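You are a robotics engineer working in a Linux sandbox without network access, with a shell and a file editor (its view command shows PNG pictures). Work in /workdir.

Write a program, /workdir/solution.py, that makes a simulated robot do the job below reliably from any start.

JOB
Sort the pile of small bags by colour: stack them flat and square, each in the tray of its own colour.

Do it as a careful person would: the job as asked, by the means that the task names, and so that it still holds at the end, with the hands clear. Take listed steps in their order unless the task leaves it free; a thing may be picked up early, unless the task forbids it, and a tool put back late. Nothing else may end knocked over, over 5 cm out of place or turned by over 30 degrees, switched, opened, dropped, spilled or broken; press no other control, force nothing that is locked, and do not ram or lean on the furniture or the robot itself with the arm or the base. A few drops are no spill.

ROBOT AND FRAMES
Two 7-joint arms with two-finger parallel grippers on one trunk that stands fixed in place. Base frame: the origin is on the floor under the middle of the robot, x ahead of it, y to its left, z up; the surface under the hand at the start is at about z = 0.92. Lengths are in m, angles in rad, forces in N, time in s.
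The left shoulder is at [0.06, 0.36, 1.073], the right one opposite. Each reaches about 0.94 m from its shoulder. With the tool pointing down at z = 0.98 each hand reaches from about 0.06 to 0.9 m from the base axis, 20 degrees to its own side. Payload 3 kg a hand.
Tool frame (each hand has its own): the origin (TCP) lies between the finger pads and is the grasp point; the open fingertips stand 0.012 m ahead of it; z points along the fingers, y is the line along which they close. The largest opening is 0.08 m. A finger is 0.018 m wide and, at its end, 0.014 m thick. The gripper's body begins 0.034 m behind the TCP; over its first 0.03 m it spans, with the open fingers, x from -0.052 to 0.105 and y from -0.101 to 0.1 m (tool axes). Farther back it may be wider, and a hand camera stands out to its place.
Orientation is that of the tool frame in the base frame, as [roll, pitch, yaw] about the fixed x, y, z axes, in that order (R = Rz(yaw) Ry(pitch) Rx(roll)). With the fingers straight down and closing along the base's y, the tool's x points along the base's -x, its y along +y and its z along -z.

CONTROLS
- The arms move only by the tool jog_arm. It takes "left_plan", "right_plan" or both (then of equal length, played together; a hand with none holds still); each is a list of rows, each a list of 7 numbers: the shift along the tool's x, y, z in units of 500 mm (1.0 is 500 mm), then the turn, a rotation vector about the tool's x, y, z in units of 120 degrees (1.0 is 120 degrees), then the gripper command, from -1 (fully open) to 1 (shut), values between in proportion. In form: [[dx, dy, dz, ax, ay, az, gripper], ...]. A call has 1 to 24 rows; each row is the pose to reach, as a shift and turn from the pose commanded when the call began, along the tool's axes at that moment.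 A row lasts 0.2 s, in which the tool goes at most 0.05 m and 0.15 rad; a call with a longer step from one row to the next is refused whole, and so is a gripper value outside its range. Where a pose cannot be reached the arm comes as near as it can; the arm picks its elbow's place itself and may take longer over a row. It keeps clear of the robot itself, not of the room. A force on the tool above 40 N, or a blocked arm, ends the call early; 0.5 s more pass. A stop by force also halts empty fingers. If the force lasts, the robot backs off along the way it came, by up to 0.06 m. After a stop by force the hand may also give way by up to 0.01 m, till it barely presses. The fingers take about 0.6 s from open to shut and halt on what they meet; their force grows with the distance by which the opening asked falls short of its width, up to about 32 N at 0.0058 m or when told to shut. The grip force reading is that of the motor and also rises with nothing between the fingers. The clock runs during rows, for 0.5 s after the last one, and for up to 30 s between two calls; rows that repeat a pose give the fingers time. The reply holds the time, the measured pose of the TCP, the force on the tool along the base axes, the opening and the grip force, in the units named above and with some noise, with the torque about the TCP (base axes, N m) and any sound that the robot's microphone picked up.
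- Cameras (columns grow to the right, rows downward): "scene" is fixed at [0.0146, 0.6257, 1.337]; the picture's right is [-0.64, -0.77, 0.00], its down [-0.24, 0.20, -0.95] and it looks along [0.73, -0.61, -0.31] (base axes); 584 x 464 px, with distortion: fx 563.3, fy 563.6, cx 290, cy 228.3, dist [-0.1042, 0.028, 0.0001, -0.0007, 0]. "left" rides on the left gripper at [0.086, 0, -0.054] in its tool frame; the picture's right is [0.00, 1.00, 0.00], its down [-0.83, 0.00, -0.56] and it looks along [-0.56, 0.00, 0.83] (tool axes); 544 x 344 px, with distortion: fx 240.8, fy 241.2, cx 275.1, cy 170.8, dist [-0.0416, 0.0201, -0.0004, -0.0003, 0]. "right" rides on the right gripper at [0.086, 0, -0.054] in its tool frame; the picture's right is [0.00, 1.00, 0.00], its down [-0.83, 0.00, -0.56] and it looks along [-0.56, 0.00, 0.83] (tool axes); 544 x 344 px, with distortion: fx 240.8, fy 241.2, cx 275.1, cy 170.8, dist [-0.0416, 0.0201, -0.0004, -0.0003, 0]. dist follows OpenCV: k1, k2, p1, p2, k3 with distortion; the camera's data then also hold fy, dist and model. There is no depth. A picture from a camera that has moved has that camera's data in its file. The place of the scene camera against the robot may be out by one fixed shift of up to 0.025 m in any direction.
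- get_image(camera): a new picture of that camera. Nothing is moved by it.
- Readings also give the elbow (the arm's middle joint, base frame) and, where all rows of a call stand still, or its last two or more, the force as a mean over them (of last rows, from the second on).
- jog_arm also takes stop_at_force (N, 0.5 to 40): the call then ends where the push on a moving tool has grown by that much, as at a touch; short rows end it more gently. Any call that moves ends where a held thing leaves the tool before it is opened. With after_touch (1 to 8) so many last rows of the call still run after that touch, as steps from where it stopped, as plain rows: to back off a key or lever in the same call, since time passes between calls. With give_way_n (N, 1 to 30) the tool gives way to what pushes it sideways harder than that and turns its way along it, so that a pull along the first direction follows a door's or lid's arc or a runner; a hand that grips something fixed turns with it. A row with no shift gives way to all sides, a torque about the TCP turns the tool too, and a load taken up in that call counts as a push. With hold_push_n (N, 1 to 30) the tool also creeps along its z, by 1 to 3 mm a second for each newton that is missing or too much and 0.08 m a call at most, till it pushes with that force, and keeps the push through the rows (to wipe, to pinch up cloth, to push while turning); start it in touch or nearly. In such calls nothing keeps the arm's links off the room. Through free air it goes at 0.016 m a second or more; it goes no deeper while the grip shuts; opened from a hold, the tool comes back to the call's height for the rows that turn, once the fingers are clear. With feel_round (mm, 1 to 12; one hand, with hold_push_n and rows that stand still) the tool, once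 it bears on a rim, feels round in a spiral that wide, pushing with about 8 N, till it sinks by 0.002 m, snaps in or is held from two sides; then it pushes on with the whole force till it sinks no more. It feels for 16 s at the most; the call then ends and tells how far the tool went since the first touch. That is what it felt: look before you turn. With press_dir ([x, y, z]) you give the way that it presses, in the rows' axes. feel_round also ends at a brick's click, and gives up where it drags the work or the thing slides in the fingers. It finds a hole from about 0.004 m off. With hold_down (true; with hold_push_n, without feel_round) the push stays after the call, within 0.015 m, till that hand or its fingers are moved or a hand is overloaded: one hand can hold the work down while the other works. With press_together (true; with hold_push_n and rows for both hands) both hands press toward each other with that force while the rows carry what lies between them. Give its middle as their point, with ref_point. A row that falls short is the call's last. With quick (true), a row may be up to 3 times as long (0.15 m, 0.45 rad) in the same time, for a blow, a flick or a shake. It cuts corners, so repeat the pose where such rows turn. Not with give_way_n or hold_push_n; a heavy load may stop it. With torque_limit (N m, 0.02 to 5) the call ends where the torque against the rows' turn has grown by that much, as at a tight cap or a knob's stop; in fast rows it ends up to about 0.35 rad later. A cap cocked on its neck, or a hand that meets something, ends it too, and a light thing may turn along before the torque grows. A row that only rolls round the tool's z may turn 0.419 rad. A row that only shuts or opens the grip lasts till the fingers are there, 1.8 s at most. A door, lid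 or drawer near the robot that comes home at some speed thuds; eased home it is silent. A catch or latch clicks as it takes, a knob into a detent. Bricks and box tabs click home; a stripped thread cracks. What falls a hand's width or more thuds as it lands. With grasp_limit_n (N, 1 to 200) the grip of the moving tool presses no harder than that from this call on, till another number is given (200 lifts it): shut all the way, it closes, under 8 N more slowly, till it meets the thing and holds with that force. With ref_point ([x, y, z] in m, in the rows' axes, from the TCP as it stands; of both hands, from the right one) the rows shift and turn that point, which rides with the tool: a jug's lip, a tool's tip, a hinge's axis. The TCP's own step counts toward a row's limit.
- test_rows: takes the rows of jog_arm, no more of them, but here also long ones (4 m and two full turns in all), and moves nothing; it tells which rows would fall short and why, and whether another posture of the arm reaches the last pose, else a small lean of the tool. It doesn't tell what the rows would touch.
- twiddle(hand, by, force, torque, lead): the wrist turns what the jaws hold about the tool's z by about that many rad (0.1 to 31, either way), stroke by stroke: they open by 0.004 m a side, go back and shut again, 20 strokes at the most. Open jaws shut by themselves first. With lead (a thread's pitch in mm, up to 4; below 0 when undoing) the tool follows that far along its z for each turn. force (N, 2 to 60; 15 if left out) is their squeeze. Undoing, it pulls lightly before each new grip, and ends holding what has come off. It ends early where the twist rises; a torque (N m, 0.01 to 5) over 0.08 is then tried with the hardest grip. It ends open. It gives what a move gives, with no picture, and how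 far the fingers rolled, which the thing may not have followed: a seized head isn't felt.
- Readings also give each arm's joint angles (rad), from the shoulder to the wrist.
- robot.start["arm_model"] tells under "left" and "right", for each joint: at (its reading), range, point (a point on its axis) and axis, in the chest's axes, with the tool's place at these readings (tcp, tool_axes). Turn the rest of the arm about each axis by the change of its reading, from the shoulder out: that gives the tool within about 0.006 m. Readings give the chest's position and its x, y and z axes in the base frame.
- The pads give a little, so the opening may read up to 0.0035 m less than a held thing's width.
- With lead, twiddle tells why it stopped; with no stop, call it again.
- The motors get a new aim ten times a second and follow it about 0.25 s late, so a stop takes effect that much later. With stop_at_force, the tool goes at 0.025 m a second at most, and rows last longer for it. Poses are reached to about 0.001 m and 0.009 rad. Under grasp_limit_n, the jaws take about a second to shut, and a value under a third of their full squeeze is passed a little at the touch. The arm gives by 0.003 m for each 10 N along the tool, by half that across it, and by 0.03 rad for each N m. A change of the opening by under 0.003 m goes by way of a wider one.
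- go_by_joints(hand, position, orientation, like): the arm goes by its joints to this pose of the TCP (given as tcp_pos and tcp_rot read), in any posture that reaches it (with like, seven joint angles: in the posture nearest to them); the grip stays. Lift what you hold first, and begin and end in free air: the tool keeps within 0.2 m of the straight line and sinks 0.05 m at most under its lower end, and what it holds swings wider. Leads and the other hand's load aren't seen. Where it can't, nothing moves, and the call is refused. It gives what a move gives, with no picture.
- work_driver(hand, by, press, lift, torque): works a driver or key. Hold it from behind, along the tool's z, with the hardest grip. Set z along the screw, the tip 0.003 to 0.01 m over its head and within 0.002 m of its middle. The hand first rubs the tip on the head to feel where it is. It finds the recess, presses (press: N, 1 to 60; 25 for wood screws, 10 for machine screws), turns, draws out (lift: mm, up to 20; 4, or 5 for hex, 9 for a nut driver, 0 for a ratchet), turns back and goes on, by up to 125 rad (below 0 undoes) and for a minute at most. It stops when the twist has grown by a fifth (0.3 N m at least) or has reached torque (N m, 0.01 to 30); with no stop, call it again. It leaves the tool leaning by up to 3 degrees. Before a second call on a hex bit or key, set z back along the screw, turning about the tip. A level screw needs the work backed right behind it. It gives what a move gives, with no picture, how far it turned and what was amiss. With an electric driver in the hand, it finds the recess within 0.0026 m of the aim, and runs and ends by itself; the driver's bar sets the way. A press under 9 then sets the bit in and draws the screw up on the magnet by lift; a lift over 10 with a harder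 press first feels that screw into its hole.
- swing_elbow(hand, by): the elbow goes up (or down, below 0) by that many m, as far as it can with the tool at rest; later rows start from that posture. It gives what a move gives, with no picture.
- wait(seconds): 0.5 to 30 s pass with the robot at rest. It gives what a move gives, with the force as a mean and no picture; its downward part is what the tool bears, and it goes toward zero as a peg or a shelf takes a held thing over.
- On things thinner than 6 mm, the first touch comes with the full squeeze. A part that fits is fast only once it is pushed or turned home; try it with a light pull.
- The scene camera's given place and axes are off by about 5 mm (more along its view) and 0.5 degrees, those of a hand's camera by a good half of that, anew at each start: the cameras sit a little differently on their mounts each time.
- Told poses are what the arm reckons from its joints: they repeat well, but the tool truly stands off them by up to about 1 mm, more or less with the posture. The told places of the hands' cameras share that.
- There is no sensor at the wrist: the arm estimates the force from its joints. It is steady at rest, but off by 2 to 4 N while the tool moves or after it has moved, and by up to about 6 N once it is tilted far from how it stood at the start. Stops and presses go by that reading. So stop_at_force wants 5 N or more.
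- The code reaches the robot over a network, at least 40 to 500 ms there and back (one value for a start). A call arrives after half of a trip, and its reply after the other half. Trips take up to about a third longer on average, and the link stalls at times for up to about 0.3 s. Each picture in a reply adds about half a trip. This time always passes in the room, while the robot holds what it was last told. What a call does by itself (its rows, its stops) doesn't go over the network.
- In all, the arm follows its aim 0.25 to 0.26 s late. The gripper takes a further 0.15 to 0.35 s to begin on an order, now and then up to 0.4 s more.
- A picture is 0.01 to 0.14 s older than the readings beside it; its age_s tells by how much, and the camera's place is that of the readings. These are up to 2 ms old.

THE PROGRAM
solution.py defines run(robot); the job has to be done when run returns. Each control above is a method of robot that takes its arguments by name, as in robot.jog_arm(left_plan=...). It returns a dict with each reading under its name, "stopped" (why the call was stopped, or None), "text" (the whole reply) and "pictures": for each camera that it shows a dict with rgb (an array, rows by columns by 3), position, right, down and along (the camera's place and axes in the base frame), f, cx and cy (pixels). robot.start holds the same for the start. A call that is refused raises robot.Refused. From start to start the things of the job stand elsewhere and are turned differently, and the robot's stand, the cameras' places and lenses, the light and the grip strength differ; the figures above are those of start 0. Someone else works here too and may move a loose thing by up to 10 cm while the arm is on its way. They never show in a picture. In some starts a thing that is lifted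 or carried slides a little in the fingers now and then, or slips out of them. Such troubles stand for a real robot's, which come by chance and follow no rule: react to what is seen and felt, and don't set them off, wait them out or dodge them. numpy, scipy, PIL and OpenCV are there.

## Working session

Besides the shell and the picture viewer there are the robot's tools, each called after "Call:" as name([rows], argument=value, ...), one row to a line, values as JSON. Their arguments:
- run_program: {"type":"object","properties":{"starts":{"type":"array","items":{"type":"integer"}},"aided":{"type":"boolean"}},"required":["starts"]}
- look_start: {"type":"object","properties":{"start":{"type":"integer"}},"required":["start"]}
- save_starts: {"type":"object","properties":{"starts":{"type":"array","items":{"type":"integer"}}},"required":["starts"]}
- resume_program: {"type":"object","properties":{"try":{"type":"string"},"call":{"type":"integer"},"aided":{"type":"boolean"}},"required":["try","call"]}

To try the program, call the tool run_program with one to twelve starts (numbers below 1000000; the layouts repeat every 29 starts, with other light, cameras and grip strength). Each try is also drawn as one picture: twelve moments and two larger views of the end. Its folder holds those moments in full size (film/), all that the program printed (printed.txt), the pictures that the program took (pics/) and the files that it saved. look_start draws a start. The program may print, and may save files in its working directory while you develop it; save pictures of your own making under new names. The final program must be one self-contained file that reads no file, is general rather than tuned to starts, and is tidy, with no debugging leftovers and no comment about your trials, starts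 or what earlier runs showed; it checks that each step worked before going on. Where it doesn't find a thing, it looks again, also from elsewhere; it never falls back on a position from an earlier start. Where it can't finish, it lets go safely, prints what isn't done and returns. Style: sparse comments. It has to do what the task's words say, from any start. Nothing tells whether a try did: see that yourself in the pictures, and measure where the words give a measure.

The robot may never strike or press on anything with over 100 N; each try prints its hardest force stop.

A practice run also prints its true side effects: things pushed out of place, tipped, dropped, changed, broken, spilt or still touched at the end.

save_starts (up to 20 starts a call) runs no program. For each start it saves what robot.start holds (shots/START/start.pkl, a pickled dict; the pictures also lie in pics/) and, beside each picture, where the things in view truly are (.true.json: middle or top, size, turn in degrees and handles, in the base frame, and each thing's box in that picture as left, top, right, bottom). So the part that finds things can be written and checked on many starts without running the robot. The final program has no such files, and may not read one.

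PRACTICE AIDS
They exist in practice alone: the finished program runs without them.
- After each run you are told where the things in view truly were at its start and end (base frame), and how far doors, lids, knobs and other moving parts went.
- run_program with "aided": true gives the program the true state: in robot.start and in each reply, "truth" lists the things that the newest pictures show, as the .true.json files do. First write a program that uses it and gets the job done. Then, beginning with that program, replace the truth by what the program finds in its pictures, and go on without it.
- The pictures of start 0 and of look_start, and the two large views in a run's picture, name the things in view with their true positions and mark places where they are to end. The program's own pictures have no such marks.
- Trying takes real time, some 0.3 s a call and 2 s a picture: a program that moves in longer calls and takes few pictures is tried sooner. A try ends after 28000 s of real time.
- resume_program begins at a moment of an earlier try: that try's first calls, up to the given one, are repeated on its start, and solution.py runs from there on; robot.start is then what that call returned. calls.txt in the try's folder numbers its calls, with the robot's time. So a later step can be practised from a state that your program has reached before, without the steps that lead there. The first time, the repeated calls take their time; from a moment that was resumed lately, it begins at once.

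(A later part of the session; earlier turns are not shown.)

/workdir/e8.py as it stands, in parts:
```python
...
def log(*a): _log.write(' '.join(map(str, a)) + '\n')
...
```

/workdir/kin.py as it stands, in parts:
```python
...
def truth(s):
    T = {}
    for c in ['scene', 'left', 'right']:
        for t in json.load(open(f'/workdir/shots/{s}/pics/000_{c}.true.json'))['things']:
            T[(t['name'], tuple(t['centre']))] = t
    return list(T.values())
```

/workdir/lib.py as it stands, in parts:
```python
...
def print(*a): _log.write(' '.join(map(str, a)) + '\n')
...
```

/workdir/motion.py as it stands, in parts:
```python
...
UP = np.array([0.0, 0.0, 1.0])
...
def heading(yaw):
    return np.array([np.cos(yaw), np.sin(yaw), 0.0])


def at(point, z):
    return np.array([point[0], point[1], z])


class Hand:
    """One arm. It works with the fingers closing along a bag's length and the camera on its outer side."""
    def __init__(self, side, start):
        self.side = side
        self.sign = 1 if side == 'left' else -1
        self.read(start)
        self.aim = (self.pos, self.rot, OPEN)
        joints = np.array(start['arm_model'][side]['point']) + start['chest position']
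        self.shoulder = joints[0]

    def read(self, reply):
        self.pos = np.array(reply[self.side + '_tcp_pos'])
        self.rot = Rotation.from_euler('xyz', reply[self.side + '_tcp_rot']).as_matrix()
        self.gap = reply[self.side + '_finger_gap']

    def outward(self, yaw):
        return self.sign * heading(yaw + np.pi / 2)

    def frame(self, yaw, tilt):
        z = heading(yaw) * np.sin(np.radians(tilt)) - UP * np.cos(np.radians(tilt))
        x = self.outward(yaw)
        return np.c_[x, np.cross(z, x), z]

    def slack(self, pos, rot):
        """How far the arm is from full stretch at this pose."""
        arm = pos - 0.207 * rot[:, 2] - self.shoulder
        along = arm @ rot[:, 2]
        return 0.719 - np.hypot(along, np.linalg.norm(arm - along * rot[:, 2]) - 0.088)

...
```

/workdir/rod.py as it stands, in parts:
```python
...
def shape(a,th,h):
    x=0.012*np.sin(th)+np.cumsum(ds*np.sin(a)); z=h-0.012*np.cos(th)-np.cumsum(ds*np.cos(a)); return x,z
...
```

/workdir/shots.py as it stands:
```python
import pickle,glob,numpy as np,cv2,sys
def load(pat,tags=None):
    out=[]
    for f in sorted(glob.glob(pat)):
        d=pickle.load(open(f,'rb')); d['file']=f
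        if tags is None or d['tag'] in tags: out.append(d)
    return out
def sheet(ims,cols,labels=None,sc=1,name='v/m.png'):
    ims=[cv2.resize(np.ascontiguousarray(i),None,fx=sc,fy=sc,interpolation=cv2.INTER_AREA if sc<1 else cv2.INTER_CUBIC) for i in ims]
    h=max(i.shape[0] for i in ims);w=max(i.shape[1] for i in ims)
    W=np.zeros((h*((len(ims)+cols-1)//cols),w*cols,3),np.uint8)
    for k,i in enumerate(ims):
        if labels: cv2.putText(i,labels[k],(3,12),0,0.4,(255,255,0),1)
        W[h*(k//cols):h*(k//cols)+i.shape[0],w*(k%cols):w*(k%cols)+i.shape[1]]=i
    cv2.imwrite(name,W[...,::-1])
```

View /workdir/v/m.png

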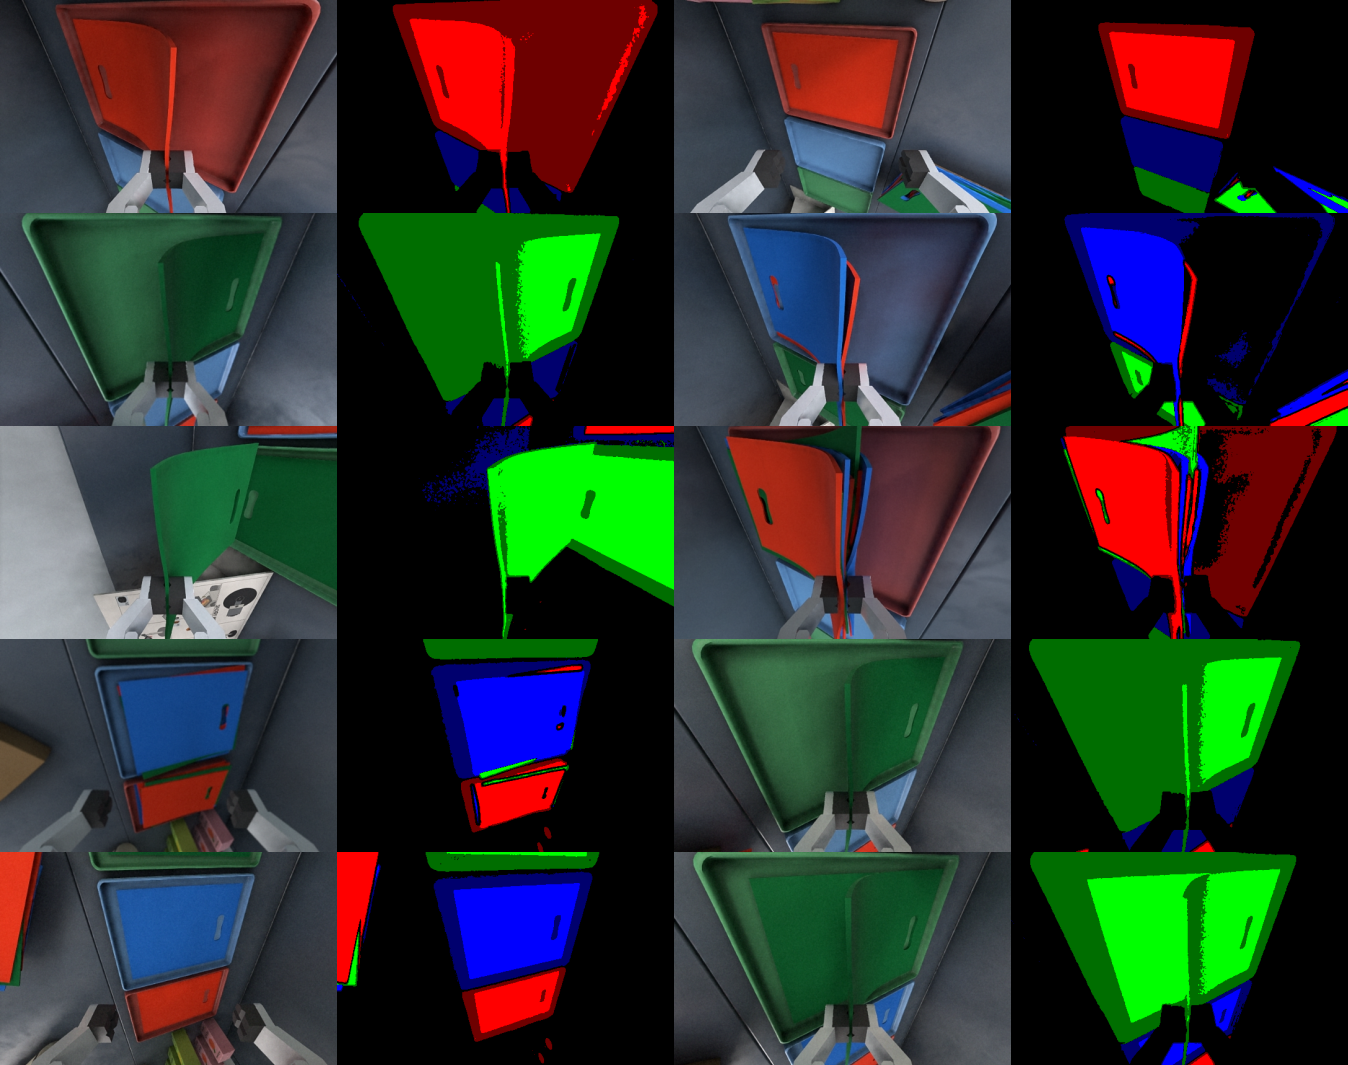

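```bash
cd /workdir && cat > vision.py <<'E'
import cv2
import numpy as np
from scipy.optimize import least_squares
from scipy.spatial.transform import Rotation
from motion import UP, heading, at

BAG = np.array([0.200, 0.150])
TRAY = np.array([0.232, 0.178])
# Hue in degrees, then the chroma above which it is a tray, and a bag (opponent axes of log colour).
PAINT = {'red': (44, 0.45, 1.13), 'green': (168, 0.22, 0.72), 'blue': (233, 0.18, 0.62)}


class Rect:
    """A level rectangle; its length runs along its heading, away from the robot."""

    def __init__(self, centre, yaw, size, score=0.0):
        self.centre, self.yaw, self.size, self.score = np.array(centre, float), yaw, size, score
        self.along, self.across = heading(yaw), heading(yaw + np.pi / 2)

    def point(self, along, across=0.0):
        return self.centre + np.multiply.outer(along, self.along) + np.multiply.outer(across, self.across)

    def local(self, points):
        return (points - self.centre) @ np.c_[self.along, self.across]

    def outline(self):
        """Points on the four sides and their outward normals, in the rectangle's own axes."""
        spread = np.linspace(-0.44, 0.44, 23)
        normals = np.repeat([[-1, 0], [1, 0], [0, -1], [0, 1]], len(spread), axis=0)
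        return (normals / 2 + normals[:, ::-1] * np.tile(spread, 4)[:, None]) * self.size, normals


class View:
    """A picture with its camera, and where it shows bags and trays of each colour."""

    def __init__(self, picture, mount):
        self.picture = picture
        self.origin, self.axes = self.camera(mount)
        self.rgb = cv2.GaussianBlur(picture['rgb'].astype(np.float32), (0, 0), 0.7)
        opponent = np.log(self.rgb + 8) @ np.float32([[0.707, 0.408], [-0.707, 0.408], [0, -0.816]])
        opponent -= np.median(opponent[np.linalg.norm(opponent, axis=2) < 0.25], axis=0)
        chroma = np.linalg.norm(opponent, axis=2)
        hue = np.degrees(np.arctan2(opponent[..., 1], opponent[..., 0]))
        self.bag, self.paint = {}, {}
        for colour, (middle, low, high) in PAINT.items():
            match = np.abs((hue - middle + 180) % 360 - 180) < (16 if colour == 'red' else 30)
            self.bag[colour] = np.float32(match & (chroma > high))
            self.paint[colour] = np.float32(match & (chroma > low))
        self.bags = sum(self.bag.values())

    def camera(self, mount):
        axes = np.array([self.picture[name] for name in ('right', 'down', 'along')])
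        return self.picture['position'] + mount[:3] @ axes, Rotation.from_rotvec(mount[3:]).as_matrix() @ axes

    def pixels(self, points):
        local = (points - self.origin) @ self.axes.T
        flat = local[..., :2] / np.maximum(local[..., 2:], 1e-3)
        radius = np.minimum((flat ** 2).sum(-1, keepdims=True), 4)
        k1, k2 = self.picture['dist'][:2]
        focal = self.picture['f'], self.picture['fy']
        return flat * (1 + k1 * radius + k2 * radius ** 2) * focal + (self.picture['cx'], self.picture['cy'])

    def sample(self, image, points, unseen=0.0):
        where = np.float32(self.pixels(points))
        return cv2.remap(image, where[..., 0], where[..., 1], cv2.INTER_LINEAR, borderValue=(unseen,) * 3)

    def search(self, mask, guess, reach, turn, cell=0.002, far=1.0):
        """The place near the guess where a rectangle of its size fits the mask best."""
        nx, ny = np.round(guess.size / cell / 2).astype(int) + 3
        x, y = np.mgrid[-nx:nx + 1, -ny:ny + 1] * cell
        depth = np.minimum(guess.size[0] / 2 - np.abs(x), guess.size[1] / 2 - np.abs(y)) / cell
        rim = np.where(np.abs(depth) < 3.1, np.clip(depth, -1, 1), 0) * np.where(x > guess.size[0] / 2 - 4 * cell, far, 1)
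        kernel = rim / rim[rim > 0].sum() + 2 * (depth > 1) / (depth > 1).sum()
        more = int(reach / cell)
        x, y = np.mgrid[-nx - more:nx + more + 1, -ny - more:ny + more + 1] * cell
        best = Rect(guess.centre, guess.yaw, guess.size, -np.inf)
        for yaw in guess.yaw + np.linspace(-turn, turn, 1 + 2 * int(turn / cell / 12)):
            frame = Rect(guess.centre, yaw, guess.size)
            scores = cv2.matchTemplate(self.sample(mask, frame.point(x, y), 0.5), np.float32(kernel), cv2.TM_CCORR)
            _, score, _, (j, i) = cv2.minMaxLoc(scores)
            if score - 2 > best.score:
                best = Rect(frame.point((i - more) * cell, (j - more) * cell), yaw, guess.size, score - 2)
        return best

    def edges(self, mask, rect, reach):
        """Rays, in the camera's axes, to where the mask ends near each point of the outline."""
        spots, normals = rect.outline()
        steps = np.arange(-reach - 0.003, reach + 0.003, 0.0004)
        lines = spots[:, None] + steps[:, None] * normals[:, None]
        points = rect.point(lines[..., 0], lines[..., 1])
        inside = self.sample(mask, points, np.nan)
        change = np.linalg.norm(np.gradient(self.sample(self.rgb, points), axis=1), axis=2)
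        weight = np.nan_to_num(inside[:, :-12] * (1 - inside[:, 12:])) * change[:, 6:-6] ** 2
        found = (weight.max(1) > 0.3) & ~np.isnan(inside).any(1)
        weight *= np.abs(np.arange(weight.shape[1]) - weight.argmax(1)[:, None]) <= 4
        hits = np.einsum('ij,ijk->ik', weight, points[:, 6:-6])[found] / weight.sum(1)[found, None]
        return (hits - self.origin) @ self.axes.T, normals[found]

    def fit(self, mask, rect, loose=0.0001):
        """Settles a rectangle on the edges of the mask; its height may change by about `loose`."""
        height = rect.centre[2]
        for reach in (0.005, 0.003):
            rays, normals = self.edges(mask, rect, reach)

            def misfit(p):
                off = edge_errors(Rect(p[:3], p[3], rect.size), self.origin, rays @ self.axes, normals)
                return np.r_[off, (p[2] - height) / loose, (p[:2] - rect.centre[:2]) / 0.02, (p[3] - rect.yaw) / 0.2]

            best = least_squares(misfit, [*rect.centre, rect.yaw], loss='cauchy', x_scale=0.001)
            rect = Rect(best.x[:3], best.x[3], rect.size, np.sum(np.abs(best.fun[:-4]) < 2) / len(rect.outline()[0]))
        return rect


def edge_errors(rect, origin, rays, normals):
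    """How far outside their sides of the rectangle the rays land, in units of 0.6 mm."""
    hits = origin + rays * ((rect.centre[2] - origin[2]) / rays[:, 2:])
    return ((rect.local(hits) * normals).sum(1) - np.abs(normals) @ rect.size / 2) / 0.0006
E
cat > t1.py <<'E'
from shots import *
from vision import *
import time
np.set_printoptions(precision=1,suppress=True,linewidth=200)
def bagpose(b):
    o = np.array(b['own_corners']); v = o[2] - o[1] + o[3] - o[0]
    return o.mean(0), np.arctan2(v[1], v[0])
for d in load('runs/012_start*/shot*.pkl',('pile',)):
    B=[t for t in d['truth'] if 'bag' in t['name']]
    b=max(B,key=lambda t:t['centre'][2]); c,yaw=bagpose(b); col=b['name'].split()[1]
    if c[2]<0.945: continue
    z=b['centre'][2]+0.0008
    t=time.time()
    v=View(d['pic'],np.zeros(6))
    g=v.search(v.bag[col],Rect([c[0]+0.01,c[1]-0.01,z],yaw+0.1,BAG),0.04,0.3)
    r=v.fit(v.bag[col],g,0.01)
    T=Rect(at(c,z),yaw,BAG)
    print(d['file'][9:-4],d['side'],col,'search',T.local(g.centre)*1e3,'%.1f s%.2f'%(np.degrees(g.yaw-yaw),g.score),'fit',T.local(r.centre)*1e3,'dz %.1f yaw %.1f s%.2f'%((r.centre[2]-z)*1e3,np.degrees(r.yaw-yaw),r.score),'t%.2f'%(time.time()-t))
E
python3 t1.py
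```

```text
start1/shot000 right red search [ 0.7 -0.3] 0.0 s0.95 fit [ 1.6 -1.6] dz 2.0 yaw -0.1 s1.00 t0.08
start1/shot005 left green search [ 0.6 -0.4] 0.0 s0.65 fit [-0.7 -2.4] dz -3.1 yaw -0.2 s0.95 t0.07
start1/shot011 right blue search [ 2.5 -2.6] 0.0 s0.89 fit [ 2.8 -2.3] dz 1.4 yaw -0.3 s0.89 t0.06
start1/shot016 right green search [ 1.5 -2.2] 0.0 s0.89 fit [ 1.7 -1.7] dz 0.7 yaw 0.1 s1.00 t0.07
start1/shot021 right red search [ 0.1 -1.2] 0.0 s0.77 fit [ 0.8 -2.2] dz 2.8 yaw 0.0 s0.85 t0.07
start14/shot000 left red search [-5.8 -1.4] 1.4 s0.85 fit [-6.7 -1.9] dz -0.1 yaw 0.4 s1.00 t0.07
start14/shot005 left green search [-5.8 -1.1] 0.0 s0.81 fit [-6.7 -2.2] dz -0.6 yaw 0.2 s0.96 t0.07
start14/shot010 left red search [-6.4 -0.3] 1.4 s0.84 fit [-6.5 -1.8] dz 0.4 yaw 0.3 s0.91 t0.07
start14/shot016 left green search [-7.1 -1.2] 1.4 s0.52 fit [-7.1 -3.2] dz -2.9 yaw 0.3 s0.89 t0.07
start25/shot000 right red search [ 1.4 -1.7] 0.0 s0.91 fit [ 0.8 -1.4] dz 1.1 yaw -0.3 s0.99 t0.07
start25/shot005 left blue search [ 0.6 -1.9] 0.0 s0.79 fit [-0.8  1.7] dz 1.8 yaw -0.3 s0.76 t0.07
start27/shot000 right red search [ 4.  -2.1] 0.0 s0.80 fit [ 3.3 -0.7] dz -1.2 yaw -0.4 s0.99 t0.07
start27/shot005 left green search [ 2.  -0.2] 0.0 s0.89 fit [1.6 1.9] dz 1.9 yaw 0.0 s0.96 t0.07
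start27/shot010 left blue search [1.9 1.5] 0.0 s0.90 fit [1.6 2.2] dz 2.0 yaw 0.1 s1.00 t0.06
start27/shot015 right red search [ 3.8 -1. ] 0.0 s0.84 fit [ 3.5 -0.9] dz -1.1 yaw -0.2 s1.00 t0.06
start27/shot020 left green search [1.5 1.7] 0.0 s0.84 fit [2.1 2. ] dz 0.7 yaw -0.2 s1.00 t0.06
start27/shot025 right red search [ 3.8 -1.1] 0.0 s0.71 fit [ 3.3 -0.3] dz -2.2 yaw -0.1 s0.98 t0.07
start27/shot030 right blue search [ 4.  -2.2] 0.0 s0.68 fit [ 3.9 -1.1] dz -1.6 yaw 0.1 s0.68 t0.07
```

```bash
cd /workdir && python3 - <<'E'
import re
s=open('motion.py').read()
s=s.replace('''    def frame(self, yaw, tilt):
        z = heading(yaw) * np.sin(np.radians(tilt)) - UP * np.cos(np.radians(tilt))
        x = self.outward(yaw)
        return np.c_[x, np.cross(z, x), z]
''','''    def frame(self, yaw, tilt=0, lean=0):
        """The fingers point `tilt` degrees ahead of straight down; the wrist leans `lean` degrees outward."""
        z = heading(yaw) * np.sin(np.radians(tilt)) - UP * np.cos(np.radians(tilt))
        x = self.outward(yaw)
        return np.c_[x, np.cross(z, x), z] @ Rotation.from_euler('y', -lean, degrees=True).as_matrix()
''')
open('motion.py','w').write(s)
E
cat > reach4.py <<'E'
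from kin import *
from motion import *
from vision import *
def bagpose(b):
    o = np.array(b['own_corners']); v = o[2] - o[1] + o[3] - o[0]
    return o.mean(0), np.arctan2(v[1], v[0])
def px(pos,R,P):
    o=pos+R@[0.086,0,-0.054]; A=np.array([[0,1,0],[-0.83,0,-0.56],[-0.56,0,0.83]])@R.T
    q=(P-o)@A.T; return q[:,:2]/q[:,2:]*241+[272,172]
for s in range(29):
    st = pickle.load(open(f'shots/{s}/start.pkl', 'rb')); T=truth(s)
    b=max([t for t in T if 'bag' in t['name']],key=lambda t:t['centre'][2])
    c,yaw=bagpose(b);B=Rect(c,yaw,BAG)
    out=f'{s:2d} ({c[0]:.2f},{c[1]:5.2f}) {np.degrees(yaw):4.0f}'
    for side in ('left','right'):
        h=Hand(side,st)
        for lean in (0,5,10,15,20,25):
            R=h.frame(yaw,0,lean); look=B.point(-0.04,h.sign*(0.025+0.002*lean))+0.14*UP
            sl=min(h.slack(look,R),h.slack(B.point(0.012)+0.03*UP,R))
            if sl>0.02: break
        P=px(look,R,B.point(np.array([-.13,-.13,.11,.11]),np.array([-.085,.085,.085,-.085])))
        out+=f' |{side[0]} lean {lean:2d} {sl:.3f} u{P[:,0].min():4.0f}..{P[:,0].max():3.0f} v{P[:,1].min():3.0f}..{P[:,1].max():3.0f} sc {h.slack(B.point(-0.11)+0.02*UP,h.frame(yaw,30)):.2f}'
        for col in (('green','blue') if side=='left' else ('red','blue')):
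            tc=np.array([t for t in T if t['name']==col+' tray'][0]['centre'])
            out+=f' {col[0]} {h.slack(at(tc+[0.045,0,0],1.14),h.frame(0,52)):.3f}/{h.slack(at(tc-[0.08,0,0],1.09),h.frame(0,20,-8)):.3f}'
    print(out)
E
python3 reach4.py
```

```text
 0 (0.58, 0.22)   16 |l lean  0 0.241 u 148..478 v 53..220 sc 0.42 g 0.105/0.143 b 0.057/0.084 |r lean 10 0.029 u  54..403 v 49..204 sc 0.19 r 0.069/0.099 b -0.011/0.006
 1 (0.58,-0.08)  -19 |l lean  0 0.103 u 148..478 v 53..220 sc 0.31 g 0.070/0.100 b -0.010/0.008 |r lean  0 0.193 u  66..396 v 53..220 sc 0.33 r 0.111/0.150 b 0.057/0.083
 2 (0.55, 0.12)  -32 |l lean  0 0.229 u 148..478 v 53..220 sc 0.45 g 0.085/0.117 b 0.015/0.036 |r lean  0 0.097 u  66..396 v 53..220 sc 0.13 r 0.096/0.132 b 0.037/0.060
 3 (0.50, 0.11)  -18 |l lean  0 0.270 u 148..478 v 53..220 sc 0.49 g 0.144/0.178 b 0.081/0.102 |r lean  0 0.147 u  66..396 v 53..220 sc 0.22 r 0.130/0.161 b 0.057/0.074
 4 (0.54, 0.03)    2 |l lean  0 0.198 u 148..478 v 53..220 sc 0.36 g 0.070/0.099 b -0.010/0.008 |r lean  0 0.165 u  66..396 v 53..220 sc 0.33 r 0.104/0.143 b 0.056/0.083
 5 (0.55,-0.01)   32 |l lean  0 0.172 u 148..478 v 53..220 sc 0.23 g 0.096/0.132 b 0.037/0.061 |r lean  0 0.171 u  66..396 v 53..220 sc 0.40 r 0.084/0.117 b 0.014/0.034
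 6 (0.57, 0.09)   31 |l lean  0 0.204 u 148..478 v 53..220 sc 0.29 g 0.085/0.117 b 0.015/0.036 |r lean  0 0.102 u  66..396 v 53..220 sc 0.32 r 0.096/0.132 b 0.037/0.060
 7 (0.55, 0.24)   -6 |l lean  0 0.273 u 148..478 v 53..220 sc 0.50 g 0.110/0.151 b 0.074/0.104 |r lean  5 0.028 u  60..399 v 50..212 sc 0.12 r 0.042/0.070 b -0.038/-0.024
 8 (0.52, 0.06)  -14 |l lean  0 0.232 u 148..478 v 53..220 sc 0.44 g 0.097/0.132 b 0.038/0.061 |r lean  0 0.162 u  66..396 v 53..220 sc 0.26 r 0.084/0.117 b 0.014/0.034
 9 (0.54, 0.07)   15 |l lean  0 0.218 u 148..478 v 53..220 sc 0.35 g 0.096/0.132 b 0.037/0.061 |r lean  0 0.137 u  66..396 v 53..220 sc 0.33 r 0.081/0.114 b 0.014/0.034
10 (0.55,-0.04)  -20 |l lean  0 0.150 u 148..478 v 53..220 sc 0.36 g 0.070/0.099 b -0.010/0.008 |r lean  0 0.196 u  66..396 v 53..220 sc 0.31 r 0.104/0.143 b 0.056/0.083
11 (0.49, 0.00)  -24 |l lean  0 0.219 u 148..478 v 53..220 sc 0.43 g 0.144/0.178 b 0.081/0.102 |r lean  0 0.221 u  66..396 v 53..220 sc 0.29 r 0.123/0.154 b 0.057/0.074
12 (0.50, 0.10)    9 |l lean  0 0.266 u 148..478 v 53..220 sc 0.42 g 0.144/0.177 b 0.081/0.102 |r lean  0 0.150 u  66..396 v 53..220 sc 0.32 r 0.131/0.161 b 0.056/0.073
13 (0.54, 0.15)  -17 |l lean  0 0.250 u 148..478 v 53..220 sc 0.48 g 0.105/0.143 b 0.057/0.084 |r lean  0 0.085 u  66..396 v 53..220 sc 0.16 r 0.069/0.098 b -0.011/0.006
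14 (0.57, 0.28)  -16 |l lean  0 0.259 u 148..478 v 53..220 sc 0.49 g 0.110/0.151 b 0.074/0.105 |r lean 15 0.027 u  49..406 v 47..195 sc 0.04 r 0.045/0.072 b -0.038/-0.023
15 (0.50, 0.07)    6 |l lean  0 0.253 u 148..478 v 53..220 sc 0.41 g 0.144/0.177 b 0.081/0.102 |r lean  0 0.170 u  66..396 v 53..220 sc 0.33 r 0.140/0.170 b 0.057/0.074
16 (0.52, 0.13)  -26 |l lean  0 0.266 u 148..478 v 53..220 sc 0.49 g 0.110/0.151 b 0.074/0.104 |r lean  0 0.115 u  66..396 v 53..220 sc 0.15 r 0.051/0.077 b -0.038/-0.024
17 (0.55, 0.02)  -13 |l lean  0 0.182 u 148..478 v 53..220 sc 0.39 g 0.085/0.118 b 0.015/0.036 |r lean  0 0.158 u  66..396 v 53..220 sc 0.28 r 0.084/0.121 b 0.037/0.060
18 (0.54, 0.22)  -23 |l lean  0 0.273 u 148..478 v 53..220 sc 0.50 g 0.110/0.151 b 0.074/0.105 |r lean  0 0.038 u  66..396 v 53..220 sc 0.08 r 0.056/0.083 b -0.038/-0.024
19 (0.54, 0.08)  -17 |l lean  0 0.223 u 148..478 v 53..220 sc 0.44 g 0.096/0.132 b 0.037/0.061 |r lean  0 0.136 u  66..396 v 53..220 sc 0.23 r 0.084/0.117 b 0.014/0.034
20 (0.52, 0.06)   -6 |l lean  0 0.225 u 148..478 v 53..220 sc 0.42 g 0.097/0.132 b 0.038/0.061 |r lean  0 0.160 u  66..396 v 53..220 sc 0.29 r 0.084/0.117 b 0.014/0.034
21 (0.52, 0.06)    3 |l lean  0 0.232 u 148..478 v 53..220 sc 0.40 g 0.144/0.177 b 0.081/0.102 |r lean  0 0.157 u  66..396 v 53..220 sc 0.32 r 0.129/0.159 b 0.056/0.074
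22 (0.48, 0.03)    2 |l lean  0 0.247 u 148..478 v 53..220 sc 0.40 g 0.144/0.177 b 0.081/0.102 |r lean  0 0.210 u  66..396 v 53..220 sc 0.36 r 0.131/0.161 b 0.056/0.074
23 (0.55, 0.16)   31 |l lean  0 0.252 u 148..478 v 53..220 sc 0.36 g 0.110/0.151 b 0.074/0.104 |r lean  0 0.066 u  66..396 v 53..220 sc 0.28 r 0.052/0.078 b -0.038/-0.024
24 (0.48, 0.11)  -15 |l lean  0 0.286 u 148..478 v 53..220 sc 0.50 g 0.144/0.178 b 0.081/0.102 |r lean  0 0.154 u  66..396 v 53..220 sc 0.23 r 0.131/0.161 b 0.056/0.074
25 (0.54, 0.01)   31 |l lean  0 0.192 u 148..478 v 53..220 sc 0.25 g 0.096/0.132 b 0.037/0.061 |r lean  0 0.174 u  66..396 v 53..220 sc 0.40 r 0.088/0.121 b 0.014/0.035
26 (0.49,-0.00)   31 |l lean  0 0.216 u 148..478 v 53..220 sc 0.26 g 0.144/0.177 b 0.081/0.102 |r lean  0 0.216 u  66..396 v 53..220 sc 0.44 r 0.131/0.161 b 0.056/0.074
27 (0.51, 0.12)  -36 |l lean  0 0.263 u 148..478 v 53..220 sc 0.49 g 0.144/0.177 b 0.081/0.102 |r lean  0 0.124 u  66..396 v 53..220 sc 0.13 r 0.131/0.161 b 0.056/0.073
28 (0.49, 0.04)   -5 |l lean  0 0.239 u 148..478 v 53..220 sc 0.42 g 0.144/0.178 b 0.081/0.102 |r lean  0 0.189 u  66..396 v 53..220 sc 0.32 r 0.131/0.161 b 0.057/0.074
```

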